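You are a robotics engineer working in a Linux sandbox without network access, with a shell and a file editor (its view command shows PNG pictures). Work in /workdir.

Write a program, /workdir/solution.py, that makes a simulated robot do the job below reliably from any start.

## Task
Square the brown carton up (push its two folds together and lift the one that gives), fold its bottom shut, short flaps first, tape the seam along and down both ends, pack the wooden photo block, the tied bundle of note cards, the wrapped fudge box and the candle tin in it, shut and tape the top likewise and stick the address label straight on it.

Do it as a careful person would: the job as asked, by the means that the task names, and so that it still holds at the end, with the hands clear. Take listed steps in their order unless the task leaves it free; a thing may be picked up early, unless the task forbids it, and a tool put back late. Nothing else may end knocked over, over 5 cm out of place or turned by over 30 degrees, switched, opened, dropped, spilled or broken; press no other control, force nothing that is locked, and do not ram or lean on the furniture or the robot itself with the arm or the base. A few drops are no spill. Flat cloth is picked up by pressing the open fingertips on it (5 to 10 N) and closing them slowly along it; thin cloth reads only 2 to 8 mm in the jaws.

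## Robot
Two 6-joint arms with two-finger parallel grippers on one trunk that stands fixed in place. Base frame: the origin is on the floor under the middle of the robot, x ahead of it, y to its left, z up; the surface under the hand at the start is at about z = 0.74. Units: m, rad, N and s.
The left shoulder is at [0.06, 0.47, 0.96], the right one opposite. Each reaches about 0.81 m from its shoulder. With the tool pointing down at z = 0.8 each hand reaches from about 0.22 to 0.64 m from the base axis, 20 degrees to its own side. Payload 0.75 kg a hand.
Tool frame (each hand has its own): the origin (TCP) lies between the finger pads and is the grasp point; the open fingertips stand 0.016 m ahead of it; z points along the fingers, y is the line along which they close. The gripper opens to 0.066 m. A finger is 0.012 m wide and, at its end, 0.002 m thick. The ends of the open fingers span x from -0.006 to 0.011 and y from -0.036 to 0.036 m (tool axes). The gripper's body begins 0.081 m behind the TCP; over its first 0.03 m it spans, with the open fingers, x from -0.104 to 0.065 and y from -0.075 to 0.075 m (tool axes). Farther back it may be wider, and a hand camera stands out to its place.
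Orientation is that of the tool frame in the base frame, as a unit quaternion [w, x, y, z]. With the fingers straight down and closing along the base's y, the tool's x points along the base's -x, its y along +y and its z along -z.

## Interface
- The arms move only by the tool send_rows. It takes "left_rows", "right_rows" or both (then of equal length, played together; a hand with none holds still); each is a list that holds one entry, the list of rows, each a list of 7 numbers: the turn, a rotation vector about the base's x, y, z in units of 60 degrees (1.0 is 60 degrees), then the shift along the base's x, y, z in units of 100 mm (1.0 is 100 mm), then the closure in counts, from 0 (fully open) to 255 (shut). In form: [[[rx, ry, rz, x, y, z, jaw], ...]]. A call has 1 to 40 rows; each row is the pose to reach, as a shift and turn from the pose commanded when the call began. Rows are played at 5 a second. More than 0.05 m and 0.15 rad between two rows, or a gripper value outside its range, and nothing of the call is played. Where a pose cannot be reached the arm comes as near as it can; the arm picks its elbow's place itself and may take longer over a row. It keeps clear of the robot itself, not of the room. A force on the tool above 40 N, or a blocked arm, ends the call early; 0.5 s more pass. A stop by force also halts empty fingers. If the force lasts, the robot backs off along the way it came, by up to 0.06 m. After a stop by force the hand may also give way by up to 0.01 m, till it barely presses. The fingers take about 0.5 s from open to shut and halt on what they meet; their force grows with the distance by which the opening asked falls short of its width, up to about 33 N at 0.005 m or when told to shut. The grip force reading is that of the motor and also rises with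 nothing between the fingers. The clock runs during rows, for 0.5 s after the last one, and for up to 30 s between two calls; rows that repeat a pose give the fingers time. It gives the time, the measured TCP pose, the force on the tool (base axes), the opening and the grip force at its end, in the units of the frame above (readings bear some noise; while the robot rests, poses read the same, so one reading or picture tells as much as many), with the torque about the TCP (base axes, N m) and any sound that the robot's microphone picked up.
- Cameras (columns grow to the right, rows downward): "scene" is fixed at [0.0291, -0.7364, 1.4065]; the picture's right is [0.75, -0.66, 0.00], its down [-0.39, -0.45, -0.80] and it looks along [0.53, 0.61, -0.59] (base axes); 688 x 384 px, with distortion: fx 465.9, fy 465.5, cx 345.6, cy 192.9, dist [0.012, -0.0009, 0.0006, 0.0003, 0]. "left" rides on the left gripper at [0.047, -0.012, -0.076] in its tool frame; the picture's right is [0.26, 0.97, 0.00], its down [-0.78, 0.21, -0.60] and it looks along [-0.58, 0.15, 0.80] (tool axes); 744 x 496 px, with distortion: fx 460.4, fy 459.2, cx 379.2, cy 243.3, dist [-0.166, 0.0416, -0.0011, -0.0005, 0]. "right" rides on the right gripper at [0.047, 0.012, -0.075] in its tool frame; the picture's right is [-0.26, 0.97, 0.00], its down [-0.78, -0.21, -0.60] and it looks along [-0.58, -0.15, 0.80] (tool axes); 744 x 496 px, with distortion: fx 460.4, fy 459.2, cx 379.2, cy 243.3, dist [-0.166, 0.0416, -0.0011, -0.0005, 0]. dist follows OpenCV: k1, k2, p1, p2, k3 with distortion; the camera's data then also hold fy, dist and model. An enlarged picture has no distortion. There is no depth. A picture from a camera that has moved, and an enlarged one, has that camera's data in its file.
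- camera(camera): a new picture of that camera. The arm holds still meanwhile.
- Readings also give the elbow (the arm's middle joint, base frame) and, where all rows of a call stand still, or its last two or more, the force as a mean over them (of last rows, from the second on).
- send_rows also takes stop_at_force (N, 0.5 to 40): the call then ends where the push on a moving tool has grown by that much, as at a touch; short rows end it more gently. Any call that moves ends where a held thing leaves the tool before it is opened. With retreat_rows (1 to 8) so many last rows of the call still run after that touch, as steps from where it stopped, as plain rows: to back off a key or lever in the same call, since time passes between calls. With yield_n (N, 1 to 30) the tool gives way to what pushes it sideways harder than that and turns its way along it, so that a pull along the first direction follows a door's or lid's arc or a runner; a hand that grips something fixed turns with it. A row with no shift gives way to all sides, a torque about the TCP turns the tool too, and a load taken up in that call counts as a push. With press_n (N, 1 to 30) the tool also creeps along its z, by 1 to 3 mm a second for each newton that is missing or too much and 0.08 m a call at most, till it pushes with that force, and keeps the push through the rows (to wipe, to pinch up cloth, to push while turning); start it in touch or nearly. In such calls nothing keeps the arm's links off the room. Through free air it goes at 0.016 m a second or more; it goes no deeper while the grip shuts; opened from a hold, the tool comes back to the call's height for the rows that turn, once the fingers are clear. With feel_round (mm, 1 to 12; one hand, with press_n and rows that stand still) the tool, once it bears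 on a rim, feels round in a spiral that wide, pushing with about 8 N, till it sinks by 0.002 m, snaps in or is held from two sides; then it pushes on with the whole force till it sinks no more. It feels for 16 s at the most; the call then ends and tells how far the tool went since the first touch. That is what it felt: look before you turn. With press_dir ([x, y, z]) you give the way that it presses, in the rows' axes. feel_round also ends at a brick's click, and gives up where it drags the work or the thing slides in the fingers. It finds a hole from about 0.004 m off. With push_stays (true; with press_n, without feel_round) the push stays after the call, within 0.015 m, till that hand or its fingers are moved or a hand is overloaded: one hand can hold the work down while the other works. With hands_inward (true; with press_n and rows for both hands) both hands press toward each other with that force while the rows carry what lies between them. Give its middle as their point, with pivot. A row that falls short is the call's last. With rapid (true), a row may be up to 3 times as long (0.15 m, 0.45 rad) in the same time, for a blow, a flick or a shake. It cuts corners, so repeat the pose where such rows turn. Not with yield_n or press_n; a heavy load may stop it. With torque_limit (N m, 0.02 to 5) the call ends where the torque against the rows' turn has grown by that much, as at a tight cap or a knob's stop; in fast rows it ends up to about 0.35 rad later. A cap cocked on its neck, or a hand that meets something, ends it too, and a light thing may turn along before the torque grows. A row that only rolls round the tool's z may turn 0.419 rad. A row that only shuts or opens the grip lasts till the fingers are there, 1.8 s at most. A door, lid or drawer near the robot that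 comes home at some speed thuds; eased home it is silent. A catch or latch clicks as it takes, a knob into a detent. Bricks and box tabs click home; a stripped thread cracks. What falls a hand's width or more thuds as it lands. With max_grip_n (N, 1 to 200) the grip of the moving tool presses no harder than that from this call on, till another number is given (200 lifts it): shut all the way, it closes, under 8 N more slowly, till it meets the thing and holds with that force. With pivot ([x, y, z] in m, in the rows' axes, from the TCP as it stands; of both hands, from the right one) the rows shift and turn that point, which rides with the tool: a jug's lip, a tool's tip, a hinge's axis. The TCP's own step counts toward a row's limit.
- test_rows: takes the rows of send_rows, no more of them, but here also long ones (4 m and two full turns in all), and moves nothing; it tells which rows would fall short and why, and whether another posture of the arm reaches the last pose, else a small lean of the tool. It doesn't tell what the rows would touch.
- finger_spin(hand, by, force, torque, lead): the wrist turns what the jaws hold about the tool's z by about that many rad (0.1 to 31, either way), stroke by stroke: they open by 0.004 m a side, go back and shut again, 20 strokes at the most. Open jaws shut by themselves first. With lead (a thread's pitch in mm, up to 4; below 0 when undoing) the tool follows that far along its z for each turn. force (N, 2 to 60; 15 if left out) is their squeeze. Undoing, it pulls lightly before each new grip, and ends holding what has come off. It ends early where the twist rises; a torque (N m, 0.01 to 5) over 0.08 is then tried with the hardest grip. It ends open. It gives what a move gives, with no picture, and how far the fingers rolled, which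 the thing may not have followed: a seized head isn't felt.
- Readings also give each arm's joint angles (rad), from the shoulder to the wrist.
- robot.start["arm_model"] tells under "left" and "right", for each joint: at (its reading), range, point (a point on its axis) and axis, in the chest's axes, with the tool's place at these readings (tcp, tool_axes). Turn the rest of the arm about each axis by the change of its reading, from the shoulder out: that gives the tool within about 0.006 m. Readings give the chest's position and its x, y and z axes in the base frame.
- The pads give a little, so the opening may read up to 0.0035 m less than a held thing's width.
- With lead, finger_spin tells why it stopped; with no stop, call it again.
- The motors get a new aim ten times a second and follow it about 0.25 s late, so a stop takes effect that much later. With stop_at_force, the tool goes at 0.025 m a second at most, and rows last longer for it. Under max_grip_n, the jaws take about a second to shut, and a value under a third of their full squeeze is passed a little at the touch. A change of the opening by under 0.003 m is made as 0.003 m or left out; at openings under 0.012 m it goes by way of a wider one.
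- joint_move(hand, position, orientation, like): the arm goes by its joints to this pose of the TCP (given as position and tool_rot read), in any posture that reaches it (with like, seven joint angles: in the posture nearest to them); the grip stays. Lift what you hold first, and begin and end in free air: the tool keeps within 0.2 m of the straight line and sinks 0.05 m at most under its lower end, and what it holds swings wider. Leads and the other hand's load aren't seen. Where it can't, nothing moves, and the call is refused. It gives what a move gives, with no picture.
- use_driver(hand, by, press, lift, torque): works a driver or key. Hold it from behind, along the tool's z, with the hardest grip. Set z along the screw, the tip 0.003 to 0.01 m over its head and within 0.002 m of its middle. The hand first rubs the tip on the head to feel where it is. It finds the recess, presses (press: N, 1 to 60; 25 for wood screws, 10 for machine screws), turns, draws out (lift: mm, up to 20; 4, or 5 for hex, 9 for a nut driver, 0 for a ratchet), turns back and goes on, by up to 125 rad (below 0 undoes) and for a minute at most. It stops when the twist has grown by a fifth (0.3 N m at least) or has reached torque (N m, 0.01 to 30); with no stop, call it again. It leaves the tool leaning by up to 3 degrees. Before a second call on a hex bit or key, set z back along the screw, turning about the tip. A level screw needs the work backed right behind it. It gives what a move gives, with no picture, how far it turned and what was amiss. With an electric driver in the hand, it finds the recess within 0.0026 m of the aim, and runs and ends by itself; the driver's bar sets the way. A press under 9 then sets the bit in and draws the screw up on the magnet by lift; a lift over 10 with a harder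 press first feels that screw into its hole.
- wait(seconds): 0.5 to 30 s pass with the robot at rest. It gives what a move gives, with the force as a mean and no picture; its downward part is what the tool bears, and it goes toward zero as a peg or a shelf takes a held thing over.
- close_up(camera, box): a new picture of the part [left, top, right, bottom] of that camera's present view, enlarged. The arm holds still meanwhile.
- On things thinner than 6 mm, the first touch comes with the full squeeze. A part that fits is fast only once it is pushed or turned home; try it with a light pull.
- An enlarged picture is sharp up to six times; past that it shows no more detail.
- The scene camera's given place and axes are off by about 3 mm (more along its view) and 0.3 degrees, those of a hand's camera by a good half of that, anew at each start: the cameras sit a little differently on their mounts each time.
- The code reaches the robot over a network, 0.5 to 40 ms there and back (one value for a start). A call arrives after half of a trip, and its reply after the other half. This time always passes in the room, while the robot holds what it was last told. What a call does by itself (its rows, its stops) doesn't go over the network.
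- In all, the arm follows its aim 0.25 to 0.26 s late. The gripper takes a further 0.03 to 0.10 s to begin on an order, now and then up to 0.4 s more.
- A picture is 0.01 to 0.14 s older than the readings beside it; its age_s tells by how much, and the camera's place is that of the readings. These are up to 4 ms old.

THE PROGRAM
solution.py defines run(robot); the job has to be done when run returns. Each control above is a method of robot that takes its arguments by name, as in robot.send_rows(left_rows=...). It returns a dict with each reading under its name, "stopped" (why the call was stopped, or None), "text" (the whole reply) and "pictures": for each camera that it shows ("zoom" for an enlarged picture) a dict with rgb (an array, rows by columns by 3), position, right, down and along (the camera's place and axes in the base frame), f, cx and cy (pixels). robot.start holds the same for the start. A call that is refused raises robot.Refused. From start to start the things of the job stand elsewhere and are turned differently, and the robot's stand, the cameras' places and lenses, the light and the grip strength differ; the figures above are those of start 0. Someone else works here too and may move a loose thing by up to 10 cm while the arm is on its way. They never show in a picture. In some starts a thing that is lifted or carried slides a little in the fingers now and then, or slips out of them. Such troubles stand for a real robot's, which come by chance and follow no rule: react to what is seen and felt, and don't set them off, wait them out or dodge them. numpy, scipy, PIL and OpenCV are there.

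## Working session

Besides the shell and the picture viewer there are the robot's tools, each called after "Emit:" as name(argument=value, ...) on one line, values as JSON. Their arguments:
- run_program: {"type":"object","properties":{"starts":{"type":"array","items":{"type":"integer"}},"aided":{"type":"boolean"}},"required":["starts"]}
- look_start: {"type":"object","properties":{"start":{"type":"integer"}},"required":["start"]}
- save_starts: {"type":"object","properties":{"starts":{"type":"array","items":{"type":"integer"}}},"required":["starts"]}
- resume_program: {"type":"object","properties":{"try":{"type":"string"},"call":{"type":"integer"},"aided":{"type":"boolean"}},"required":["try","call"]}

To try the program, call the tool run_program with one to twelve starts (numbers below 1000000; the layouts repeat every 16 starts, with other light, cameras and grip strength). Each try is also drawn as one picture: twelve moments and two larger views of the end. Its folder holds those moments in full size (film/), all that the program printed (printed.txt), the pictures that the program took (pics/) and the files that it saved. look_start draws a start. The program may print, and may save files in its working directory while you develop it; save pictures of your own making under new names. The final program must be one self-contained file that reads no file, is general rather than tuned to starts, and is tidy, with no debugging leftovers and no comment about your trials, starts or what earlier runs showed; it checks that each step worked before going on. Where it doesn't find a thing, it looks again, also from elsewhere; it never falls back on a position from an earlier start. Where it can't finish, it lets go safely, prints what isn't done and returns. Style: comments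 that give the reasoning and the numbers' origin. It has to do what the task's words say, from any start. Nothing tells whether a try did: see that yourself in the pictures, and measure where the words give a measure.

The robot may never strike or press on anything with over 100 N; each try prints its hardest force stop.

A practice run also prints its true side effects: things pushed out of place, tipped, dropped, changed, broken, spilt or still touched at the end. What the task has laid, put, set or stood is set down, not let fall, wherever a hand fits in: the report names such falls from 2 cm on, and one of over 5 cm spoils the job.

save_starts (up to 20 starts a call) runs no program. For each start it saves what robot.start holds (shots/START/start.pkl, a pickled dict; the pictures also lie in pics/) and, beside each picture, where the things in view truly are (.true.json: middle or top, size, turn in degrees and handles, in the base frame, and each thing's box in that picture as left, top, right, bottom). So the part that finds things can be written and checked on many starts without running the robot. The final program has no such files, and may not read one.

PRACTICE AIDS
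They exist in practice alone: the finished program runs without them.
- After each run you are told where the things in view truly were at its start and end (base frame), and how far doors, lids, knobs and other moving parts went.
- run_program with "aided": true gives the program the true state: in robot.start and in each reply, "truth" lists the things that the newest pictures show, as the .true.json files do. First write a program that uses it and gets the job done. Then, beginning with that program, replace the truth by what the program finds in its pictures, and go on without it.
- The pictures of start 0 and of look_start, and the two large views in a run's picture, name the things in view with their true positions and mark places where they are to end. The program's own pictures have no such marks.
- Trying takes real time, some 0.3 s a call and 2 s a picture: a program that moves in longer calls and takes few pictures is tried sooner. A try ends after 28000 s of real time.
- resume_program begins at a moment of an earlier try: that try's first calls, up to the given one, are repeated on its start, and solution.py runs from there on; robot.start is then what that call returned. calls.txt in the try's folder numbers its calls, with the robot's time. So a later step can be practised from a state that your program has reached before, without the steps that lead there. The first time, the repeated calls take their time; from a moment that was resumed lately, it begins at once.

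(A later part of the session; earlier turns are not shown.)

```bash
cd /workdir; tail -8 runs/098_start34/out.txt; python3 sq.py 098_start34 2>&1 | tail -30; cat src/k_tape.py src/l_pack.py src/m_label.py
```

```text
[138]   saw flat carton [  0.496  -0.166 -76.484] sup 0.51 col 0.81 @confirm<see_flat<drag_flat
[145]   NOT flat carton [  0.41   -0.098 -89.248] sup 0.36 col 0.36 @confirm<see_flat<drag_flat
[145]   saw flat carton [  0.424  -0.096 -91.404] sup 0.47 col 0.82 @find<confirm<see_flat
[184]   saw box [ 0.414 -0.078] [-110.   92.   -3.   -0.    0.   -2.] sup 0.84 err [0.4 5.9] -0.1 | lw=92 @find<see_box<open_carton
[185] spy  [   0.414   -0.084 -110.   ] lw=92
   square_up done, cpu 5
== mark 5 call 185 t 368
END
098_start34
162 lift_fold ang 52 roll 0 z 58 L [ 2  2 22] R [ 5 -2 22] lag -2 -4
163 change_st ang 48 roll 2 z 86 L [ 0  0 22] R [ 6 -1 22] lag 7 -5
164 change_st ang 67 roll 4 z 104 L [-1 -1 21] R [ 5 -1 23] lag 5 -4
165 change_st ang 74 roll 23 z 184 L [ 0  0 21] R [ 4 -1 23] lag 2 -3
166 change_st ang 80 roll 83 z 172 L [ 1  0 20] R [ 3 -1 22] lag 5 -5
167 change_st ang 87 roll 87 z 155 L [ 0  1 21] R [ 4  0 23] lag 3 -5
168 open_cart ang 89 roll 88 z 149 L [ 0  0 21] R [ 5  0 22] lag 2 -5
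169 open_cart ang 91 roll 88 z 142 L [ 0  0 22] R [ 3  0 21] lag 1 -5
170 open_cart ang 94 roll 88 z 132 L [ 0  0 22] R [ 4  0 22] lag 1 -5
171 open_cart ang 95 roll 89 z 124 L [ 0  0 22] R [ 4  0 21] lag 2 -5
172 open_cart ang 98 roll 90 z 119 L [ 0  0 21] R [ 4  1 21] lag 2 -5
173 change_st ang 128 roll 90 z 119 L [-1  0 21] R [ 5  1 21] lag 3 -7


ROLLER = vec(0, 0, GUN_AXIS)
GUN_GRIP = at_tip(vec(-0.185, 0.031, GUN_AXIS - 0.017), aim(-Z, -Y))  # on the handle, as near the roll as there is room
GUN_LOAD = 0.6
HANDLE = 0.022

# The roller's way in the box's axes: x, height over the top, the gun's slant, and the face that it presses on. Its
# radius is 0.012 m. A stop is given twice where a face is first met. On the far wall the slant keeps the blade off the
# tape; it bites at about -42 degrees, and with the roller any lower the roll would meet the box's edge before that.
FACES = {None: 0 * X, "near": -X, "top": -Z, "far": X}
UP_THE_END = [(0.14, -0.05, 45, None), (0.1155, -0.05, 48, "near"), (0.1155, -0.046, 54, "near"),
              (0.1155, -0.022, 56, "near"), (0.1155, 0.0, 56, "near")]
ONTO_THE_TOP = [(0.117, 0.026, 30, None), (0.095, 0.022, 20, None), (0.095, 0.012, 20, "top"), (0.095, 0.012, 20, "top"),
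                (0.06, 0.012, 10, "top"), (0.03, 0.012, 3, "top")]
ACROSS_AND_DOWN = [(-0.01, 0.012, -12, "top"), (-0.05, 0.012, -31, "top"), (-0.094, 0.012, -55, "top"),
                   (-0.124, 0.013, -60, None), (-0.124, -0.012, -62, None), (-0.1155, -0.012, -64, "far"),
                   (-0.1155, -0.012, -64, "far"), (-0.1155, -0.031, -64, "far"), (-0.1155, -0.05, -60, "far")]
CUTTING = [(-0.1155, z, slant, "far") for z, last in ((-0.051, -30), (-0.042, -30), (-0.032, -26))
           for slant in range(-50, last + 1, 4)]
AWAY = [(-0.14, -0.05, -38, None), (-0.16, 0.04, -15, None), (-0.05, 0.09, 0, None)]
ROLLER_PUSH = 6  # the tape takes from about 4 N on
ROCKING = 8  # as the handle rocks between the pads, the roller sinks by so many times what the jaws are prised open
READY, SHOWING = (0.2, -0.04, 0, None), (0.19, 0.03, 0, None)
TAPE_WEB = block(0, 0.089, -0.0002, 0.0002, -0.024, 0.024).moved(pose((-0.009, -0.006, GUN_AXIS), rot_z(122 * DEG)))


def gun_at(box, x, z, slant, *_):
    """The gun's pose with its roller over the seam's line. At no slant the handle points straight up."""
    u = -vec(math.sin(slant * DEG), 0, math.cos(slant * DEG))
    return box.T @ pose((x, 0, box.top + z), np.column_stack([u, cross(-Y, u), -Y])) @ pose(-ROLLER)


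def holding_seam(box, z):
    """The left hand's open fingers press both long flaps down, at the end that is taped last."""
    return box.T @ hand_at((-0.06, 0, box.top + z), -20, 0, Y)


def holding_margin(box, x, z):
    """The left hand presses beside the tape's track, leaning out of the gun's way."""
    return box.T @ hand_at((x, 0.057, box.top + z), -15, 40, vec(-1, -0.3, 0))


def gun_sweep(bench, poses):
    return Sweep((Hand(bench.right, G @ GUN_GRIP, HANDLE, True) for G in poses),
                 (part.moved(G) for G in poses for part in bench.gun.parts))


def taping_sweep(bench, box):
    holds = [holding_seam(box, 0), holding_seam(box, 0.07), holding_margin(box, -0.04, 0), holding_margin(box, -0.13, 0.05)]
    return Sweep(Hand(bench.left, T, OPEN) for T in holds) + gun_sweep(
        bench, [gun_at(box, *stop) for stop in [READY] + (UP_THE_END + ONTO_THE_TOP + ACROSS_AND_DOWN)[::2] + CUTTING[5:6] + AWAY])


def raising(lying, ready, x, y, roll):
    """The gun's poses from lying to hanging ready; x, y is where the grip is while the gun is tipped up.

    Held level, it would twist in the fingers, so its nose stays on the table until it hangs steeply. It is first
    swung to point left, and the hand rolls a little, as that is the way which the wrist's range allows.
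    """
    grip, yaw, poses = apply(lying, GUN_GRIP[:3, 3]), place_of(lying)[2], []
    for s in np.linspace(0, 1, 25):
        up = np.interp(s, (0.06, 0.3, 1), (0, 12, 63))
        R = (rot_z(np.interp(s, (0, 0.3, 1), (yaw, 0.45 * yaw + 55 * DEG, 100 * DEG))) @ rot_y(up * DEG) @
             rot_x(-roll * DEG * max(0, 1 - up / 30)))
        p = grip + vec(x - grip[0], y - grip[1], 0) * min(1, 2 * s) - R @ GUN_GRIP[:3, 3]
        if up:
            p[2] = TABLE - 0.008 * R[2, 0]
        poses.append(pose(p, R))
    a, b = apply(poses[-1], GUN_GRIP[:3, 3]), apply(ready, GUN_GRIP[:3, 3])
    turn = math.atan2(ready[1, 2], ready[0, 2]) % (2 * math.pi) - 100 * DEG
    for s in np.linspace(0, 1, 25)[1:]:
        R = rot_z(100 * DEG + turn * s) @ rot_y((63 + 27 * min(1, 2 * s)) * DEG)
        poses.append(pose(a + (b - a) * s + 0.04 * math.sin(math.pi * s) * Z - R @ GUN_GRIP[:3, 3], R))
    return poses


def plan_raising(bench, box):
    arm, ready = bench.right, gun_at(box, *READY)
    solids = [solid.grown(-0.005) for solid in bench.fixtures(bench.gun)] + box.solids

    def merit(option):
        poses = raising(bench.gun.T, ready, *option)
        first = arm.chain.ik(poses[0] @ GUN_GRIP, True)
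        # The forearm's roll starts near its limit, which has to be the one that it then turns away from.
        return -1 if first is None or first[3] < 0 else gun_sweep(bench, poses[:8] + poses[8::3]).merit(solids, ease=0.06)

    options = [(abs(x - 0.42) + abs(y + 0.48) + roll / 50, (x, y, roll))
               for x in (0.38, 0.42) for y in (-0.48, -0.52, -0.57) for roll in (3, 5, 7.5, 10, 13, 16)]
    return choose(options, merit, "raising the tape gun")


def take_gun(bench):
    gun, arm, box = bench.gun, bench.right, bench.box
    bench.confirm(gun, bench.view([arm], gun, apply(gun.T, (-0.14, 0.04, 0.03)), vec(-0.15, 0, 1), 0.33))
    way = raising(gun.T, gun_at(box, *READY), *plan_raising(bench, box))
    make_room(bench, gun_sweep(bench, way[::2]))
    T = way[0] @ GUN_GRIP
    bench.travel(arm, shifted(T, 0.07 * Z), flip=True, jaw=OPEN)
    bench.settle(arm)
    bench.go(arm, T, step=0.012)
    if arm.lag[2] < 0.006:
        bench.grip(arm, SHUT, max_grip_n=200)
    if abs(arm.width - HANDLE) > 0.005:
        bench.grip(arm, OPEN)
        bench.shift(arm, 0.08 * Z)
        raise Failed("the fingers miss the tape gun's handle")
    bench.hold(arm, gun, GUN_GRIP, 0)
    bench.gun_way = way
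    move_gun(bench, range(1, len(way)))


def move_gun(bench, stations):
    """Along a part of the gun's way. The hand bears none of the weight at first, then some, then all."""
    arm = bench.right
    for share, group in itertools.groupby(stations, lambda k: (k >= 2) + (k >= 25)):
        arm.load = GUN_LOAD * share / 2
        bench.play({arm: [bench.gun_way[k] @ arm.grasp for k in group]})


def return_gun(bench):
    """Lay the gun back where it was, by the way it came."""
    arm, way = bench.right, bench.gun_way
    # Only a slide along the handle lasts; a turn in the fingers is undone as the gun comes to lie.
    arm.carry(bench.gun, shifted(GUN_GRIP, (arm.grasp - GUN_GRIP)[0, 3] * X), arm.load)
    station = int(np.argmin([np.dot(gap(arm.goal, G @ arm.grasp), (1, 0.2)) for G in way]))
    bench.travel(arm, way[station] @ arm.grasp, flip=True)
    move_gun(bench, range(station, -1, -1))
    bench.release(arm, OPEN)
    bench.shift(arm, 0.08 * Z, step=0.015)
    bench.park(arm)


def see_gun(bench):
    """The gun turns and slides a little in the fingers, and its tape takes only within 0.01 m of the seam's line."""
    box, arm, gun = bench.box, bench.right, bench.gun
    bench.go(arm, gun_at(box, *SHOWING) @ arm.grasp)
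    G, grip = arm.pose @ inv(arm.grasp), arm.grasp[:3, 3]
    pictures = [bench.view([bench.left], gun, apply(G, (-0.06, 0.02, GUN_AXIS)), box.T[:3, :3] @ way, 0.3)
                for way in ((-1, 0, 0.5), (-1, -0.6, 0.6))]

    def moved(p):
        return pose(grip + p[:3], rot(p[3:])) @ pose(-grip)

    fits = [Fit(pictures, lambda p: put(gun.parts + [TAPE_WEB], G @ moved(p)), (slide, 0, 0, 0, turn * DEG, 0),
                (0.015, 0.003, 0.005, 0.04, 0.1, 0.04)) for slide in (0, 0.01, 0.02, 0.03) for turn in range(-9, 10, 3)]
    fit = max(fits, key=lambda fit: fit.support)
    if fit.support < 0.55:
        raise Failed("the tape gun can't be made out in the hand")
    # A hanging gun may not follow a turn of the hand, so the hand is only shifted.
    arm.carry(gun, shifted(arm.grasp, ROLLER - apply(moved(fit.p), ROLLER)), GUN_LOAD)
    arm.held_width = arm.width
    bench.go(arm, gun_at(box, *READY) @ arm.grasp)


def roll_tape(bench, stops, misses):
    """Tells whether tape was heard coming off the roll.

    `misses` tells for each face how far beyond its model the roller comes to rest; it is learnt on the way.
    """
    arm, box, ripping = bench.right, bench.box, False
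    roller = arm.push_at = apply(inv(arm.grasp), ROLLER)
    for x, z, slant, face in stops:
        way = box.T[:3, :3] @ FACES[face]
        arm.push = ROLLER_PUSH * way
        if face in ("near", "far"):
            z += ROCKING * np.clip(arm.width - arm.held_width, 0, 0.003)
        bench.go(arm, shifted(gun_at(box, x, z, slant), misses[face] * way) @ arm.grasp, step=0.008)
        ripping |= "rip" in bench.heard
        beyond = (apply(arm.pose, roller) - apply(arm.goal, roller)) @ way
        if arm.width > arm.held_width + 0.0018:  # the handle prises the jaws open, so the roller does bear
            beyond = min(beyond, 0)
        misses[face] = np.clip(misses[face] + 0.8 * beyond, -0.012, 0.02)
    return ripping


def lay_tape(bench):
    """The left hand holds the flaps shut while the right one rolls tape up one end, along the seam and down the other."""
    left, box, misses = bench.left, bench.box, dict.fromkeys(FACES, 0.0)
    bench.see_box(arms=[left])
    see_gun(bench)
    bench.travel(left, holding_seam(box, 0.07), jaw=OPEN)
    left.push = -14 * Z
    bench.go(left, holding_seam(box, 0.002), step=0.006)
    if not roll_tape(bench, UP_THE_END, misses):
        roll_tape(bench, [(0.15, -0.002, 25, None), READY], misses)
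        left.relax()
        bench.go(left, holding_seam(box, 0.07))
        raise Failed("the tape doesn't take on the box's end")
    box.flaps[:] = 90 * DEG
    roll_tape(bench, ONTO_THE_TOP, misses)
    # The tape now keeps the flaps down. The left hand makes way, but still has to hold the box against the tape's pull.
    left.relax()
    bench.go(left, holding_seam(box, 0.03), shifted(holding_seam(box, 0.05), box.T[:3, :3] @ vec(-0.07, 0.03, 0)))
    bench.swing(left, holding_margin(box, -0.13, 0.05))
    bench.go(left, holding_margin(box, -0.04, 0.03), jaw=SHUT)
    left.push = -14 * Z
    bench.go(left, holding_margin(box, -0.04, 0.002), step=0.008)
    roll_tape(bench, ACROSS_AND_DOWN, misses)
    for stop in CUTTING:
        roll_tape(bench, [stop], misses)
        if "snap" in bench.heard:
            break
    roll_tape(bench, AWAY[:2], misses)
    left.relax()
    bench.shift(left, box.T[:3, :3] @ vec(0, 0.04, 0.04))
    bench.park(left)
    roll_tape(bench, AWAY[2:], misses)
    bench.right.relax()
    box.taped = True


def check_tape(bench):
    """Tape has to show on both sides of the seam all along it, and down to 0.04 m under the top on both ends."""
    box = bench.box
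    pictures = bench.see_box(loose=(2, 3))
    if not box.taped:
        raise Failed("the tape doesn't hold the flaps down")
    parts = {"seam": patch(-0.09, 0.09, -0.006, 0.006, box.top, 10, 2)}
    for arm, side, name in zip(bench.arms, (-1, 1), ("far end", "near end")):
        parts[name] = vec(*[(side * (LONG + CARD / 2), y, box.top - z) for y in (-0.006, 0.006) for z in (0.015, 0.028, 0.04)])
        way = box.T[:3, :3] @ vec(1.3 * side, -0.3, 1)
        pictures.append(bench.view([arm], box, apply(box.T, parts[name].mean(0)), way, 0.3))
    for name, points in parts.items():
        taped = False
        for picture in pictures:
            # The tape's colour is up to three times as deep as that of the card on either side; less where it glares.
            rows = apply(box.T, [points + y * Y for y in (0, -0.048, 0.048)])
            uv, seen = picture.pixels(rows)
            depth = np.linalg.norm(sample(picture.chroma, uv), axis=2)
            hidden = box.solids[0].grown(-0.001).hides(picture.eye, rows[0])
            taped = taped | (seen.all(0) & ~hidden & (depth[0] > 1.15 * depth[1:].max(0)))
        if taped.mean() < 0.8:
            raise Failed(f"the tape isn't on the {name}")


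def tape_once(bench):
    if not is_at(bench.box, bench.spots["work"], 3):
        slide_box(bench, bench.spots["work"])
    make_room(bench, taping_sweep(bench, bench.box))
    bench.park(bench.left)
    take_gun(bench)
    lay_tape(bench)
    return_gun(bench)
    check_tape(bench)


def tape_seam(bench):
    bench.attempt(tape_once, tries=5)


FLOOR = 0.0075  # the box's floor is two layers of card
# Where each ware is set down in the box, and the end that it is then pushed to. The hand's rail fits between the
# short flaps only near the middle. The two low wares go to the ends, where the short flaps dip in when they are folded.
SLOTS = [((-0.018, 0), -1), ((0.012, 0), 1), ((0, 0.032), 0), ((0, -0.036), 0)]


def in_box(x, y, z, lean=0):
    """The hand reaching into the box, with its camera toward the robot."""
    return at_tip(vec(x, y, FLOOR + z), aim(-Z, -X) @ rot_y(lean * DEG))


def way_in(box, ware, slot, lean):
    """Down into the box nearer its middle, so that the ware can't catch on the rim, then over to the slot."""
    x, y = slot
    return [box.T @ in_box(x, y * share, ware.grip_level + z, lean) for share, z in ((0.6, 0.13), (0.6, 0.055), (1, 0.043), (1, 0))]


def packing_sweep(bench, box):
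    hands = [Hand(bench.right, T, OPEN) for ware, (slot, _) in zip(bench.wares, SLOTS) for T in way_in(box, ware, slot, 0)]
    return Sweep(hands, box.solids + [FOOT.moved(box.T)])


def push_to_end(bench, ware, x, end):
    """The shut fingers go down behind the ware and open, which pushes it on beyond where the hand could go."""
    arm, B = bench.right, bench.box.T
    behind = x - end * (ware.width / 2 + 0.008)
    bench.go(arm, B @ in_box(behind, 0, 0.042), jaw=SHUT)
    bench.settle(arm)
    bench.go(arm, B @ in_box(behind, 0, 0.0095), step=0.01)
    bench.go(arm, B @ in_box(end * 0.008, 0, 0.0095), step=0.005)
    for jaw in (0.022, 0.044, OPEN, 0.055):
        bench.grip(arm, jaw)
    bench.go(arm, B @ in_box(0, 0, 0.045))


def pack(bench, ware, slot, end):
    arm, box = bench.right, bench.box
    if ware.place is None:  # it has slipped out over the box and lies in it
        return
    bench.see_box()
    leans = [(abs(lean) / 100, lean) for lean in (0, -5, 5, -10, 10)]
    lean = choose(leans, lambda lean: Sweep(Hand(arm, T, OPEN) for T in way_in(box, ware, slot, lean)).merit(
        [solid.grown(-0.003) for solid in box.solids], 0.012), f"packing the {ware.name}")
    holds = [pose(-FLOOR * Z, rot_z(turn * DEG)) @ in_box(0, 0, ware.grip_level, lean) for turn in range(0, 360, 30 if ware.round else 180)]

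    def best_hold(place):
        return max(((grasp_merit(bench, arm, ware, on_table(*place) @ G), G) for G in holds), key=lambda pair: pair[0])

    if best_hold(ware.place)[0] < 0.6:  # then it is first brought within the right hand's reach
        near = vec(bench.front + 0.07, box.place[1] + 0.22)
        places = free_places(bench, ware, np.zeros((0, 3)), lambda p: 2 * np.linalg.norm(p[:, :2] - near, axis=1))
        move_ware(bench, ware, places, lambda place: best_hold(place)[0])
    pick_up(bench, arm, ware, best_hold(ware.place)[1])
    way = way_in(box, ware, slot, lean)
    bench.travel(arm, way[0])
    bench.settle(arm)
    bench.go(arm, *way[1:3], step=0.015)
    on_floor = put_down(bench, arm, way[3], on_top=True)
    ware.place = None
    if end and on_floor:
        push_to_end(bench, ware, slot[0], end)
    bench.go(arm, way[1], way[0])


def find_fallen(bench, ware):
    """A ware that slipped out over the open box is looked for in there first."""
    box = bench.box
    if box and box.rim == RIM_UPRIGHT and clearance(ware.T[None, :3, 3], [FOOT.moved(box.T)]) < 0.03:
        picture = bench.view([bench.right], ware, apply(box.T, FLOOR * Z), Z, 0.34)
        inside = ware.moved(pose(FLOOR * Z))
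        if inside.find([picture], box.place[:2] - 0.08, box.place[:2] + 0.08):
            if clearance(inside.T[None, :3, 3], [FOOT.moved(box.T)]) <= 0:
                ware.place = None
    if ware.place is not None:
        bench.seek(ware)
    ware.fallen = False


def open_up(bench):
    bench.attempt(spread_long_flaps)
    bench.attempt(pull_box, bench.spots["pack"])
    bench.wanted = np.zeros((0, 3))


def pack_all(bench):
    for ware, slot in zip(bench.wares, SLOTS):
        bench.attempt(pack, ware, *slot)


PINCH = -0.04  # the label stands out over its feeder from x = -0.057 to -0.034
# The fingertips' x and height in the label's axes, and their pitch. Drawn off backward and up, the label peels free.
PEELING = [(PINCH, -0.001, 15), (-0.05, 0.009, 15), (-0.09, 0.019, 15), (-0.14, 0.049, 15), (-0.14, 0.12, 15)]
# The free end hangs down and lands first, so the hand draws back as it sinks and the label lies down without a hump.
LAYING = [(-0.026, 0.062, 15), (-0.028, 0.042, 15), (-0.036, 0.024, 17), (PINCH, 0.011, 20)]


def pinching(F, skew, x, z, pitch, back=0.0):
    """The left hand, closing upright; `skew` turns it about the fingertips, and `back` draws it back along itself."""
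    return F @ at_tip(vec(x, 0, z) - back * heading(skew), rot_z(skew) @ aim(rot_y(pitch * DEG) @ X, Z))


def dabbing(F, x, z):
    return F @ hand_at((x, 0, z), 11, 0, -Y)


def label_frames(bench, box):
    return shifted(bench.label.T, LABEL_LEVEL * Z), shifted(box.T, box.top * Z)


def label_sweeps(bench, box, skew):
    F, top = label_frames(bench, box)
    fetch = [pinching(F, skew, *stop) for stop in PEELING + [(*PEELING[0], 0.06)]]
    lay = [pinching(top, skew, *stop) for stop in LAYING + [(*LAYING[-1], 0.09)]]
    dabs = [Hand(bench.right, dabbing(top, x, z), 0.043) for x in (0.04, -0.047) for z in (0, 0.06)]
    return [Sweep(Hand(bench.left, T, 0.022, True) for T in poses) for poses in (fetch, lay)] + [Sweep(dabs, box.solids)]


def plan_label(bench):
    """Where the box is to stand, and the skew of the pinch. The level hand needs the room before the feeder."""
    def merit(option):
        box = Box(option[0], RIM_UPRIGHT, [90] * 4)
        fetch, lay, dabs = label_sweeps(bench, box, option[1])
        value = min(fetch.merit(bench.fixtures(bench.label) + box.solids), (lay + dabs).merit(bench.fixtures()))
        return value if value <= 0 or option[0] is bench.box.place else min(value, caging_merit(bench, box))

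    places = [(0, bench.box.place)] + [(0.15 - y / 5, vec(x, y, yaw * DEG)) for x in bench.front + vec(0.09, 0.13)
                                       for y in np.arange(-0.26, -0.05, 0.04) for yaw in (-90, -70, -50)]
    return choose([(cost + abs(skew) / 100, (place, skew * DEG)) for cost, place in places for skew in (0, 15, -15, -30, -40)],
                  merit, "the address label")


def take_label(bench, skew):
    label, arm = bench.label, bench.left
    middle = label.T[:3, 3] + LABEL_LEVEL * Z
    bench.confirm(label, *(bench.view([arm], label, middle, way, 0.24) for way in (vec(-0.3, 0.1, 1), vec(-1, 0.5, 0.8))))
    F = shifted(label.T, LABEL_LEVEL * Z)
    bench.travel(arm, pinching(F, skew, PINCH, 0.004, 15, 0.055), flip=True, jaw=0.022)
    bench.settle(arm)
    bench.go(arm, pinching(F, skew, *PEELING[0]), step=0.01)
    bench.settle(arm)
    bench.grip(arm, SHUT, max_grip_n=200)
    bench.go(arm, *(pinching(F, skew, *stop) for stop in PEELING[1:-1]), step=0.007)
    bench.go(arm, pinching(F, skew, *PEELING[-1]))


def dab(bench, top, x):
    arm = bench.right
    bench.go(arm, dabbing(top, x, 0.015))
    arm.push = -6 * Z
    bench.go(arm, dabbing(top, x, 0.001), step=0.005)


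def stick_label(bench):
    """The left hand lays the label along the seam; the right one presses it on, the far end first."""
    left, right = bench.arms
    place, skew = plan_label(bench)
    bench.attempt(slide_box, place)
    bench.park(right)
    bench.attempt(take_label, skew)
    top = label_frames(bench, bench.box)[1]
    bench.travel(left, pinching(top, skew, LAYING[0][0], 0.11, 15), flip=True)
    bench.go(left, pinching(top, skew, *LAYING[0]))
    bench.settle(left)
    bench.go(left, *(pinching(top, skew, *stop) for stop in LAYING[1:]), step=0.005)
    bench.travel(right, dabbing(top, 0.04, 0.07), jaw=0.043)
    for x in (0.04, 0.005):
        dab(bench, top, x)
        if x > 0.01:
            right.push = np.zeros(3)
            bench.go(right, dabbing(top, x, 0.015), step=0.008)
    bench.grip(left, 0.008)
    for back, step in ((0.012, 0.004), (0.045, 0.008), (0.09, 0.02)):
        bench.go(left, pinching(top, skew, *LAYING[-1], back), step=step)
    bench.park(left)
    for x in (0.005, -0.022, -0.047, 0.047):
        dab(bench, top, x)
        right.push = np.zeros(3)
        bench.go(right, dabbing(top, x, 0.015), step=0.008)
    bench.go(right, dabbing(top, 0.047, 0.07))
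```

```bash
cd /workdir; tail -15 runs/090_start39/out.txt; ls runs/090_start39; tail -8 runs/088_start44/out.txt; cat tr.py lg.py; cat lib.py
```

```text
[841]   saw box [ 0.371 -0.085] [-50.  91.  87.  90.  46.  46.] sup 0.93 err [ 7.5 -4.6] -0.1 | bb=90 bt=46 fb=90 ft=46 lb=90 lt=88 lw=89 rb=90 rt=88 @find<see_box<fold_long_flaps
[842] spy  [  0.364  -0.08  -50.   ] bb=90 bt=46 fb=90 ft=46 lb=90 lt=88 lw=89 rb=90 rt=88
   shut_flaps done, cpu 5
== mark 13 call 842 t 1968
[846]   saw tape gun [ 0.615 -0.532 -0.701] sup 0.93 col 2.58 err [-0.5 -9.2] -0.7 @confirm<take_gun<tape_once
[853]   right holds tape gun w=0.023
[861]   saw box [ 0.37  -0.084] [-50.  91.  86.  91.  47.  46.] sup 0.90 err [ 6.2 -4.4] -0.3 | bb=90 bt=46 fb=90 ft=46 lb=90 lt=88 lw=89 rb=90 rt=88 @find<see_box<lay_tape
[867]   gun roller off [-1.4 -5.7 -1.9] w=0.0217
[872] ! ['heard: rip'] @ roll_tape<lay_tape
[874] ! ['heard: rip, snap, rip'] @ roll_tape<lay_tape
[894] ! ['heard: rip, snap, rip'] @ roll_tape<lay_tape
[896] ! ['heard: snap'] @ roll_tape<lay_tape
[904] ! ['stopped in row 23 (right hand): the held thing left the tool; the commanded pose is now the measured one'] @ move_gun<return_gun
[904] RETRY: a move ended early: stopped in row 23 (right hand): the held thing left the tool; the commanded pose is now the measured one
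[904] FAILED NoRoom('the tape gun has fallen') ['tape_seam:2338', 'attempt:1443', 'recover:2675', 'recover:1458']
calls.txt
film
film.png
log.pkl
marks
out.txt
pics
printed.txt
solution.py
views
[248]   saw tape gun [ 0.647 -0.637  4.994] sup 0.93 col 2.61 err [2.9 0.9] -0.0 @confirm<take_gun<main
[255]   right holds tape gun w=0.0255
[258] ! ['stopped in row 24 (right hand): the held thing left the tool; the commanded pose is now the measured one'] @ move_gun<take_gun
[258] FAILED Failed('a move ended early: stopped in row 24 (right hand): the held thing left the tool; the commanded pose is now the measured one') ['take_gun:2090', 'move_gun:2098', 'play:518', 'check:530']
# truth of named carton parts per call: tr.py run from to
from lib import *
run=sys.argv[1]; a,b=int(sys.argv[2]),int(sys.argv[3]); names=sys.argv[4:] or ['brown carton','brown carton back wall']
for n,name,w,kw,arms,tr in pickle.load(open(f'runs/{run}/log.pkl','rb')):
    T={t['name']:t for t in tr or []}
    if a<=n<=b and T:
        print(n,w.split('<')[0][:10],*[f"| {k[13:] or k} {np.round(np.array(T[k].get('centre',T[k].get('top')))*1e3).astype(int)} {T[k].get('yaw','')} {T[k].get('now','')}" for k in names if k in T])
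# print the log of a run: lg.py run from to [l|r] [x y yaw]
from lib import *
run=sys.argv[1] if sys.argv[1]!='-' else last(); a,b=int(sys.argv[2]),int(sys.argv[3]); sides=sys.argv[4] if len(sys.argv)>4 else 'lr'
B=np.eye(4) if len(sys.argv)<8 else on_table(float(sys.argv[5]),float(sys.argv[6]),float(sys.argv[7])*DEG)
for n,name,w,kw,arms,tr in pickle.load(open(f'runs/{run}/log.pkl','rb')):
    if a<=n<=b:
        print(n,name[:4],w.split('<')[0],*[f"| {s} {np.round(apply(inv(B),tip_of(P))*1e3).astype(int)} lag {np.round((P-G)[:3,3]@B[:3,:3]*1e3).astype(int)} r{gap(P,G)[1]/DEG:.1f} F{np.round(F@B[:3,:3]).astype(int)} w{wd*1e3:.0f}" for s,(P,G,F,wd) in zip('lr',arms) if s in sides])
import json,pickle,glob,os,sys,time
from PIL import Image
for _f in sorted(glob.glob('/workdir/src/[a-w]_*.py')): exec(compile(open(_f).read(),_f,'exec'))
np.set_printoptions(suppress=True,precision=4,linewidth=200)
def load(path):
    j=json.load(open(path.replace('.png','.json'))); j['rgb']=np.array(Image.open(path).convert('RGB')); return View(j)
def save(a,f='/workdir/v/m.png'): Image.fromarray(a).save(f)
class FakeRobot:
    def __init__(s,start): s.start=start
def fake_rig(n=0): return Rig(FakeRobot(pickle.load(open(f'/workdir/shots/{n}/start.pkl','rb'))))
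def tile(ims,cols,w=None,f='/workdir/v/m.png'):
    if w: ims=[cv2.resize(i,(w,int(i.shape[0]*w/i.shape[1])),interpolation=cv2.INTER_AREA) for i in ims]
    H=max(i.shape[0] for i in ims);W=max(i.shape[1] for i in ims); M=np.zeros((H*((len(ims)+cols-1)//cols),W*cols,3),np.uint8)
    for k,i in enumerate(ims): M[(k//cols)*H:(k//cols)*H+i.shape[0],(k%cols)*W:(k%cols)*W+i.shape[1]]=i if i.ndim==3 else i[...,None]
    save(M,f)
def views(run,rig=None):
    out=[]
    for f in sorted(glob.glob(f'/workdir/runs/{run}/views/*.pkl')):
        v=View.__new__(View); v.__dict__.update(pickle.load(open(f,'rb'))); v.rgb=cv2.imdecode(v.rgb,1); v.n=int(os.path.basename(f)[:4]); v.side=v.arm
        if v.arm:
            a=type('A',(),{})(); a.mount=v.mount; a.side=v.arm; v.arm=a
        out.append(v)
    return out
def last(): return sorted(os.listdir('/workdir/runs'))[-1]
def ortho(v,F,u0,u1,v0,v1,res=0.0005,grid=0.01):
    us=np.arange(u0,u1,res); vs=np.arange(v1,v0,-res)
    P=apply(F,np.stack(np.broadcast_arrays(us[None,:],vs[:,None],0.0),-1)); uv=v.project(P).astype(np.float32)
    im=cv2.remap(v.rgb,uv[...,0],uv[...,1],cv2.INTER_CUBIC)
    if grid:
        for a in np.arange(math.ceil(u0/grid),u1/grid):
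            for b in np.arange(math.ceil(v0/grid),v1/grid):
                big=a%5==0 and b%5==0; c=(int(round((a*grid-u0)/res)),int(round((v1-b*grid)/res))); cv2.circle(im,c,2 if big else 1,(0,255,0) if big else (0,255,255),-1)
                if big: cv2.putText(im,f'{a*grid*1000:.0f},{b*grid*1000:.0f}',(c[0]+2,c[1]-3),0,0.33,(0,255,0))
    return im
def overlay(v,parts,col=(0,255,0),im=None):
    im=v.rgb.copy() if im is None else im; eye=v.T[:3,3]
    for k,p in enumerate(parts):
        e=apply(p.T,p.edges(eye,0.006))
        if not len(e): continue
        keep=np.ones(len(e),bool)
        for j,q in enumerate(parts):
            if j!=k: keep&=~q.grown(-0.0005).hides(eye,e.mean(1))
        for a,b in v.project(e[keep]):
            if max(abs(a).max(),abs(b).max())<5000: cv2.line(im,tuple((a*16).astype(int)),tuple(((a+b)*8).astype(int)),col,1,cv2.LINE_AA,4)
    return im
def mark(run,k):
    class U(pickle.Unpickler):
        def persistent_load(s,n): return globals()[n]
    d=Bench.__new__(Bench); d.__dict__.update(U(open(f'/workdir/runs/{run}/marks/{k}.pkl','rb')).load())
    if d.box and not hasattr(d.box,'taped'): d.box.taped=False
    return d
```

View /workdir/runs/090_start39/film.png

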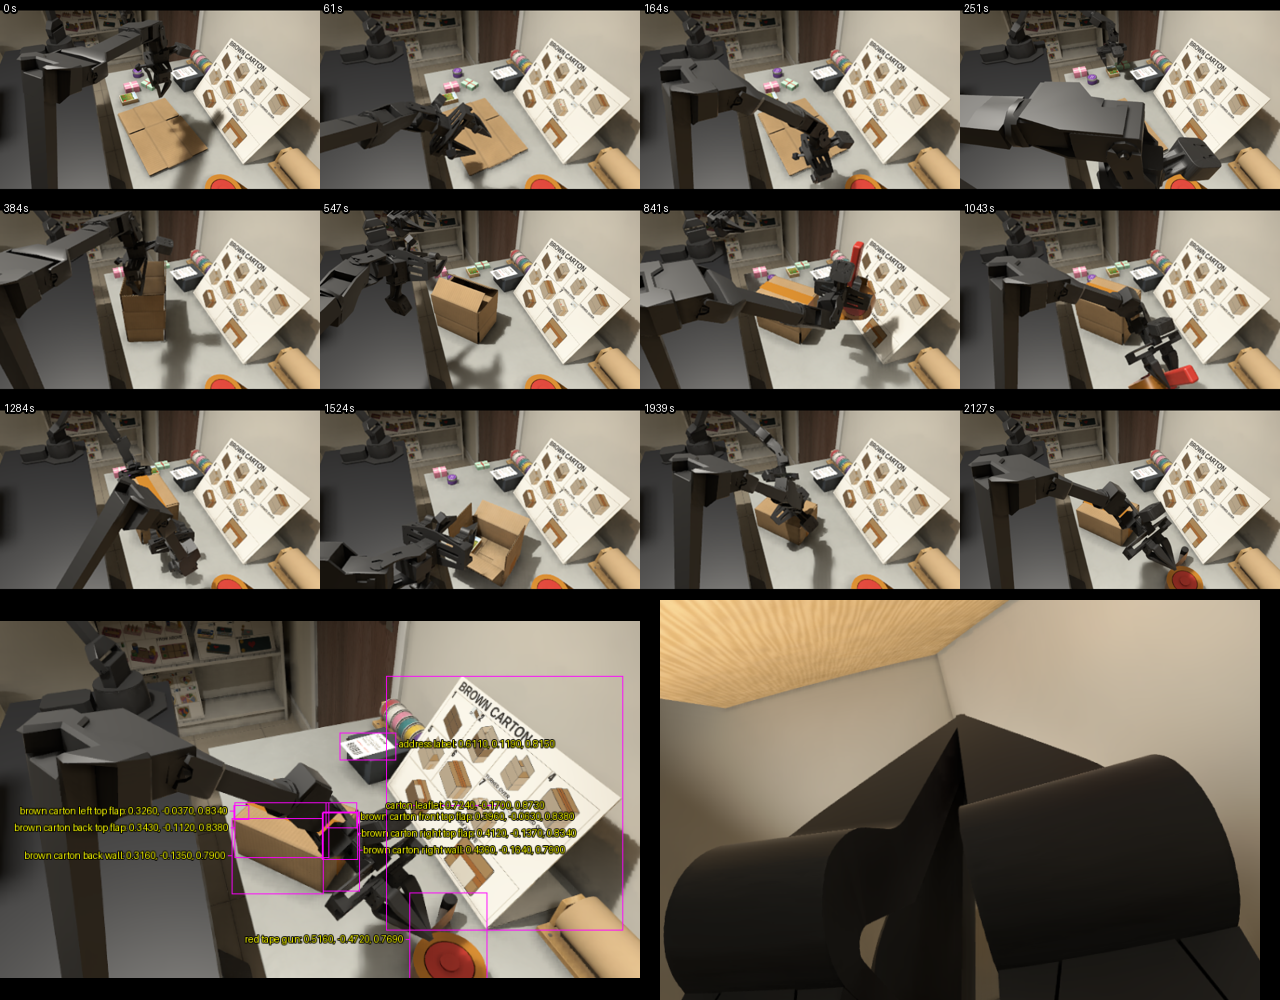

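```bash
cd /workdir; grep -E "RETRY" runs/082_start*/out.txt runs/090_start*/out.txt | cut -c1-170; echo; grep -E "gun roller" runs/082_start*/out.txt runs/090_start*/out.txt | awk '{$1="";print}' | tr '\n' ';' ; for r in runs/082_start* runs/090_start*; do echo $r $(grep -E "FAILED|END" $r/out.txt | cut -c1-150); done
```

```text
runs/082_start33/out.txt:[159] RETRY: the flat carton keeps moving
runs/082_start34/out.txt:[107] RETRY: a move ended early: stopped in row 3 (left hand): the held thing left the tool; the commanded pose is now the measured one
runs/082_start35/out.txt:[140] RETRY: the note cards comes down on something
runs/082_start36/out.txt:[134] RETRY: the flat carton keeps moving
runs/082_start36/out.txt:[143] RETRY: the flat carton keeps moving
runs/082_start37/out.txt:[121] RETRY: the flat carton keeps moving
runs/082_start37/out.txt:[380] RETRY: the long flaps don't stay open
runs/082_start37/out.txt:[385] RETRY: the left arm can't reach [ 0.475 -0.008  0.86 ]
runs/082_start38/out.txt:[203] RETRY: the box doesn't follow the fingers
runs/082_start38/out.txt:[216] RETRY: the box doesn't follow the fingers
runs/082_start39/out.txt:[117] RETRY: a move ended early: stopped in row 3 (left hand): the held thing left the tool; the commanded pose is now the measured one
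runs/082_start40/out.txt:[189] RETRY: the box can't be made out
runs/082_start40/out.txt:[210] RETRY: the box can't be made out
runs/082_start42/out.txt:[121] RETRY: the fingers miss the note cards
runs/082_start42/out.txt:[153] RETRY: the flat carton keeps moving
runs/082_start44/out.txt:[150] RETRY: the flat carton keeps moving
runs/082_start44/out.txt:[159] RETRY: the flat carton keeps moving
runs/082_start44/out.txt:[321] RETRY: the tape isn't on the seam
runs/090_start34/out.txt:[187] RETRY: the box can't be made out
runs/090_start34/out.txt:[201] RETRY: the flat carton keeps moving
runs/090_start35/out.txt:[143] RETRY: the note cards comes down on something
runs/090_start35/out.txt:[178] RETRY: the flat carton keeps moving
runs/090_start35/out.txt:[182] RETRY: the flat carton keeps moving
runs/090_start35/out.txt:[186] RETRY: the flat carton keeps moving
runs/090_start35/out.txt:[190] RETRY: the flat carton keeps moving
runs/090_start35/out.txt:[194] RETRY: the flat carton keeps moving
runs/090_start35/out.txt:[198] RETRY: the flat carton keeps moving
runs/090_start35/out.txt:[202] RETRY: the flat carton keeps moving
runs/090_start35/out.txt:[204] RETRY: the flat carton keeps moving
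runs/090_start35/out.txt:[206] RETRY: the flat carton keeps moving
runs/090_start35/out.txt:[210] RETRY: the flat carton keeps moving
runs/090_start35/out.txt:[214] RETRY: the flat carton keeps moving
runs/090_start35/out.txt:[218] RETRY: the flat carton keeps moving
runs/090_start35/out.txt:[222] RETRY: the flat carton keeps moving
runs/090_start35/out.txt:[226] RETRY: the flat carton keeps moving
runs/090_start35/out.txt:[230] RETRY: the flat carton keeps moving
runs/090_start35/out.txt:[234] RETRY: the flat carton keeps moving
runs/090_start35/out.txt:[238] RETRY: the flat carton keeps moving
runs/090_start35/out.txt:[242] RETRY: the flat carton keeps moving
runs/090_start35/out.txt:[246] RETRY: the flat carton keeps moving
runs/090_start35/out.txt:[250] RETRY: the flat carton keeps moving
runs/090_start35/out.txt:[254] RETRY: the flat carton keeps moving
runs/090_start35/out.txt:[258] RETRY: the flat carton keeps moving
runs/090_start35/out.txt:[262] RETRY: the flat carton keeps moving
runs/090_start35/out.txt:[266] RETRY: the flat carton keeps moving
runs/090_start35/out.txt:[270] RETRY: the flat carton keeps moving
runs/090_start35/out.txt:[274] RETRY: the flat carton keeps moving
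runs/090_start35/out.txt:[278] RETRY: the flat carton keeps moving
runs/090_start35/out.txt:[282] RETRY: the flat carton keeps moving
runs/090_start35/out.txt:[286] RETRY: the flat carton keeps moving
runs/090_start35/out.txt:[290] RETRY: the flat carton keeps moving
runs/090_start35/out.txt:[294] RETRY: the flat carton keeps moving
runs/090_start35/out.txt:[298] RETRY: the flat carton keeps moving
runs/090_start35/out.txt:[302] RETRY: the flat carton keeps moving
runs/090_start35/out.txt:[306] RETRY: the flat carton keeps moving
runs/090_start35/out.txt:[310] RETRY: the flat carton keeps moving
runs/090_start35/out.txt:[314] RETRY: the flat carton keeps moving
runs/090_start35/out.txt:[318] RETRY: the flat carton keeps moving
runs/090_start35/out.txt:[322] RETRY: the flat carton keeps moving
runs/090_start35/out.txt:[326] RETRY: the flat carton keeps moving
runs/090_start35/out.txt:[330] RETRY: the flat carton keeps moving
runs/090_start35/out.txt:[334] RETRY: the flat carton keeps moving
runs/090_start35/out.txt:[338] RETRY: the flat carton keeps moving
runs/090_start35/out.txt:[342] RETRY: the flat carton keeps moving
runs/090_start35/out.txt:[346] RETRY: the flat carton keeps moving
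runs/090_start35/out.txt:[350] RETRY: the flat carton keeps moving
runs/090_start35/out.txt:[354] RETRY: the flat carton keeps moving
runs/090_start35/out.txt:[358] RETRY: the flat carton keeps moving
runs/090_start35/out.txt:[362] RETRY: the flat carton keeps moving
runs/090_start35/out.txt:[366] RETRY: the flat carton keeps moving
runs/090_start35/out.txt:[370] RETRY: the flat carton keeps moving
runs/090_start35/out.txt:[374] RETRY: the flat carton keeps moving
runs/090_start35/out.txt:[378] RETRY: the flat carton keeps moving
runs/090_start35/out.txt:[382] RETRY: the flat carton keeps moving
runs/090_start35/out.txt:[386] RETRY: the flat carton keeps moving
runs/090_start35/out.txt:[390] RETRY: the flat carton keeps moving
runs/090_start35/out.txt:[394] RETRY: the flat carton keeps moving
runs/090_start35/out.txt:[398] RETRY: the flat carton keeps moving
runs/090_start35/out.txt:[402] RETRY: the flat carton keeps moving
runs/090_start35/out.txt:[406] RETRY: the flat carton keeps moving
runs/090_start35/out.txt:[410] RETRY: the flat carton keeps moving
runs/090_start35/out.txt:[412] RETRY: the flat carton keeps moving
runs/090_start35/out.txt:[416] RETRY: the flat carton keeps moving
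runs/090_start35/out.txt:[420] RETRY: the flat carton keeps moving
runs/090_start35/out.txt:[424] RETRY: the flat carton keeps moving
runs/090_start35/out.txt:[428] RETRY: the flat carton keeps moving
runs/090_start36/out.txt:[140] RETRY: the flat carton keeps moving
runs/090_start36/out.txt:[309] RETRY: the tape isn't on the far end
runs/090_start36/out.txt:[391] RETRY: the tape isn't on the far end
runs/090_start37/out.txt:[253] RETRY: the tape doesn't take on the box's end
runs/090_start37/out.txt:[297] RETRY: the tape doesn't take on the box's end
runs/090_start37/out.txt:[341] RETRY: the tape doesn't take on the box's end
runs/090_start37/out.txt:[385] RETRY: the tape doesn't take on the box's end
runs/090_start38/out.txt:[163] RETRY: the flat carton keeps moving
runs/090_start39/out.txt:[326] RETRY: the tape isn't on the far end
runs/090_start39/out.txt:[420] RETRY: the tape isn't on the far end
runs/090_start39/out.txt:[743] RETRY: the candle tin keeps moving
runs/090_start39/out.txt:[904] RETRY: a move ended early: stopped in row 23 (right hand): the held thing left the tool; the commanded pose is now the measured one
runs/090_start44/out.txt:[136] RETRY: a move ended early: stopped in row 7 (left hand): the held thing left the tool; the commanded pose is now the measured one
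runs/090_start44/out.txt:[147] RETRY: the fingers miss the fudge box
runs/090_start44/out.txt:[156] RETRY: the fingers miss the fudge box
runs/090_start45/out.txt:[143] RETRY: the flat carton keeps moving
runs/090_start45/out.txt:[544] RETRY: the fingers miss the fudge box
runs/090_start45/out.txt:[554] RETRY: the fudge box keeps moving
runs/090_start46/out.txt:[105] RETRY: a move ended early: stopped in row 3 (left hand): the held thing left the tool; the commanded pose is now the measured one
runs/090_start46/out.txt:[119] RETRY: the fingers miss the note cards
runs/090_start46/out.txt:[128] RETRY: the fingers miss the note cards

 gun roller off [ 1.9 -2.4 -8.6] w=0.0218; gun roller off [ 3.6 -4. -2.6] w=0.0218; gun roller off [ 0.4 -3.2 -3.7] w=0.0218; gun roller off [ 1.3 -2.9 -2.3] w=0.0218; gun roller off [ 1.7 -3.1 -8.9] w=0.0218; gun roller off [ 3.1 -3. -8.5] w=0.0218; gun roller off [ 4.2 -1.1 -7.6] w=0.0218; gun roller off [ 6.6 -2.9 -21.2] w=0.0218; gun roller off [ 1.9 -0.9 -10.2] w=0.0218; gun roller off [ 2.8 -3.7 -7.3] w=0.0218; gun roller off [ 1.6 -4.3 -3.4] w=0.0218; gun roller off [ 2.2 -6. -3.6] w=0.0217; gun roller off [ 1. -6. -4.1] w=0.0217; gun roller off [-1.5 -6.5 -0.6] w=0.0217; gun roller off [-1.4 -5.7 -1.9] w=0.0217; gun roller off [-2. -3.8 -3.4] w=0.0218; gun roller off [-1.3 -4.9 -3.7] w=0.0218; gun roller off [-1.2 -8. 0.3] w=0.0219; gun roller off [ 2. -6.4 5.1] w=0.0216; gun roller off [-0.2 -7.6 -4.9] w=0.0216; gun roller off [-2.8 -7.2 -3.8] w=0.0216; gun roller off [ 1.5 -4.9 -1.5] w=0.0219;runs/082_start32 END
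runs/082_start33 END
runs/082_start34 [107] FAILED TypeError('<run_path>.on_table() argument after bl.py bt.py build.sh chk.py dall.sh db.pkl des.py dry.py dup.py dv.py ed.py ends.py ex film.py fit.py fw.py g.py gl.py gunlib.py last.sh layouts.py legs.py lg.py lib.py mk.sh mkdb.py mont.py nf.py nw.py old orth.py pics runs s1.py s2.py s3.py s4.py s5.py s6.py sfm.py shots solution.py sq.py src start0 stiff.py t1.py t2.py t3.py t4.py t5.py tr.py tw.py v vw.py vz.py must be an iterable, not NoneType') ['clear_table:1587', 'attempt:1410', 'move_aside:15
runs/082_start35 [140] FAILED TypeError('<run_path>.on_table() argument after bl.py bt.py build.sh chk.py dall.sh db.pkl des.py dry.py dup.py dv.py ed.py ends.py ex film.py fit.py fw.py g.py gl.py gunlib.py last.sh layouts.py legs.py lg.py lib.py mk.sh mkdb.py mont.py nf.py nw.py old orth.py pics runs s1.py s2.py s3.py s4.py s5.py s6.py sfm.py shots solution.py sq.py src start0 stiff.py t1.py t2.py t3.py t4.py t5.py tr.py tw.py v vw.py vz.py must be an iterable, not NoneType') ['clear_table:1587', 'attempt:1410', 'move_aside:15
runs/082_start36 [168] FAILED Failed('a move ended early: stopped in row 14 (left hand): the force on the tool passed its limit at 40 N (the readings are from after th
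runs/082_start37 [388] FAILED Failed("the left arm can't reach [ 0.475 -0.008 0.86 ]") ['open_up:2253', 'attempt:1410', 'spread_long_flaps:1887', 'turn_flaps:1858', '
runs/082_start38 [229] FAILED Failed("the box doesn't follow the fingers") ['bring_to_work:2403', 'attempt:1410', 'pull_box:1799']
runs/082_start39 [117] FAILED TypeError('<run_path>.on_table() argument after bl.py bt.py build.sh chk.py dall.sh db.pkl des.py dry.py dup.py dv.py ed.py ends.py ex film.py fit.py fw.py g.py gl.py gunlib.py last.sh layouts.py legs.py lg.py lib.py mk.sh mkdb.py mont.py nf.py nw.py old orth.py pics runs s1.py s2.py s3.py s4.py s5.py s6.py sfm.py shots solution.py sq.py src start0 stiff.py t1.py t2.py t3.py t4.py t5.py tr.py tw.py v vw.py vz.py must be an iterable, not NoneType') ['clear_table:1587', 'attempt:1410', 'move_aside:15
runs/082_start40 [231] FAILED Failed("the box can't be made out") ['shut_flaps:2408', 'attempt:1410', 'fold_short_flaps:1869', 'see_box:1381']
runs/082_start41 END
runs/082_start42 END
runs/082_start44 [395] FAILED Failed("the box can't be made out") ['tape_seam:2186', 'attempt:1410', 'tape_once:2182', 'check_tape:2157', 'see_box:1381']
runs/090_start34 [201] FAILED NoRoom('there is no room or reach for moving the flat carton') ['square_up:1882', 'attempt:1444', 'open_carton:1831', 'attempt:1444', 'dr
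runs/090_start35 [432] FAILED Moved('the flat carton keeps moving') ['square_up:1882', 'attempt:1444', 'open_carton:1831', 'attempt:1444', 'drag_flat:1773', 'see_flat:
runs/090_start36 END
runs/090_start37 [427] FAILED Failed("the tape doesn't take on the box's end") ['tape_seam:2338', 'attempt:1444', 'tape_once:2332', 'lay_tape:2278']
runs/090_start38 END
runs/090_start39 [904] FAILED NoRoom('the tape gun has fallen') ['tape_seam:2338', 'attempt:1443', 'recover:2675', 'recover:1458']
runs/090_start40 END
runs/090_start43 END
runs/090_start44 [165] FAILED Failed('the fingers miss the fudge box') ['clear_table:1632', 'attempt:1444', 'move_aside:1625', 'move_ware:1592', 'pick_up:1556']
runs/090_start45 END
runs/090_start46 [137] FAILED Failed('the fingers miss the note cards') ['clear_table:1632', 'attempt:1444', 'move_aside:1625', 'move_ware:1592', 'pick_up:1556']
runs/090_start47 [375] FAILED Failed("the box can't be made out") ['turn_over:2092', 'see_box:1403']
```

```bash
cd /workdir; python3 lg.py 090_start39 897 904 r; python3 lg.py 090_start39 853 858 r; tail -5 runs/090_start39/calls.txt | cut -c1-300; ls runs/090_start39/film; cat runs/090_start39/printed.txt | tail -5; python3 lg.py 088_start44 253 258 r; python3 tr.py 090_start39 899 904 "red tape gun"; python3 tr.py 088_start44 250 258 "red tape gun"
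```

```text
897 send roll_tape | r [239  97 953] lag [ 1 -1 -4] r0.4 F[ 0 -1 -7] w24
898 send roll_tape | r [ 271   58 1061] lag [ 0  1 -6] r0.4 F[ 0  6 -5] w22
899 send lay_tape | r [ 271   58 1061] lag [ 0  0 -6] r0.4 F[ 0  6 -5] w22
900 send park | r [ 272   57 1061] lag [ 0  0 -6] r0.4 F[ 0  6 -7] w22
901 send park | r [ 272   57 1061] lag [ 0  0 -6] r0.4 F[ 0  5 -6] w22
902 send roll_tape | r [ 373  -64 1110] lag [ 0  1 -3] r0.4 F[ 2  6 -5] w22
903 send return_gun | r [ 532 -251  983] lag [-1  0  0] r0.6 F[ 0  0 -2] w22
904 send move_gun | r [ 438 -468  942] lag [ 8 16 16] r9.8 F[2 1 0] w0
853 send take_gun | r [ 429 -500  752] lag [-2  1  0] r0.3 F[-2  0  8] w23
854 send move_gun | r [ 431 -499  753] lag [1 0 1] r0.5 F[ 5  0 -2] w22
855 send move_gun | r [ 422 -494  916] lag [ 0  0 -1] r0.3 F[ 4  2 -4] w22
856 send move_gun | r [ 533 -252  983] lag [ 0 -1 -1] r0.7 F[-5  0 -2] w22
857 send view | r [ 534 -251  984] lag [1 0 0] r0.4 F[-3 -1 -2] w22
858 send view | r [ 534 -251  985] lag [1 0 0] r0.4 F[-2  1 -2] w22
900 2112.5 s send_rows
901 2113.6 s send_rows
902 2118.3 s send_rows
903 2121.1 s send_rows
904 2126.6 s send_rows
00_0s.png
01_61s.png
02_164s.png
03_251s.png
04_384s.png
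05_547s.png
06_841s.png
07_1043s.png
08_1284s.png
09_1524s.png
10_1939s.png
11_2127s.png
253 send settle | r [ 460 -626  822] lag [ 0  0 -1] r0.2 F[-3  2  1] w66
254 send take_gun | r [ 460 -626  752] lag [0 0 0] r0.2 F[1 0 3] w66
255 send take_gun | r [ 460 -626  752] lag [0 0 0] r0.4 F[-2  1 10] w26
256 send move_gun | r [ 420 -594  755] lag [4 0 3] r0.9 F[5 0 0] w23
257 send move_gun | r [ 382 -584  917] lag [ 0  0 -1] r0.5 F[ 4  0 -4] w22
258 send move_gun | r [ 542 -238 1060] lag [0 1 6] r0.9 F[0 0 1] w0
899 lay_tape | red tape gun [ 269   28 1018] -61.0 
900 park | red tape gun [ 269   27 1018] -61.0 
901 park | red tape gun [ 269   27 1019] -61.0 
902 roll_tape | red tape gun [ 364  -85 1062] -177.0 
903 return_gun | red tape gun [ 523 -270  934] 177.0 
904 move_gun | red tape gun [ 516 -472  769] 88.0 
250 jump
251 take_gun | red tape gun [ 495 -603  769] 5.0 
252 settle | red tape gun [ 495 -603  769] 5.0 
253 settle | red tape gun [ 495 -603  769] 5.0 
254 take_gun | red tape gun [ 495 -603  769] 5.0 
255 take_gun | red tape gun [ 495 -604  770] 4.0 
256 move_gun | red tape gun [ 422 -546  771] 53.0 
257 move_gun | red tape gun [ 352 -552  884] 97.0 
258 move_gun | red tape gun [ 450 -342  767] 83.0 
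```

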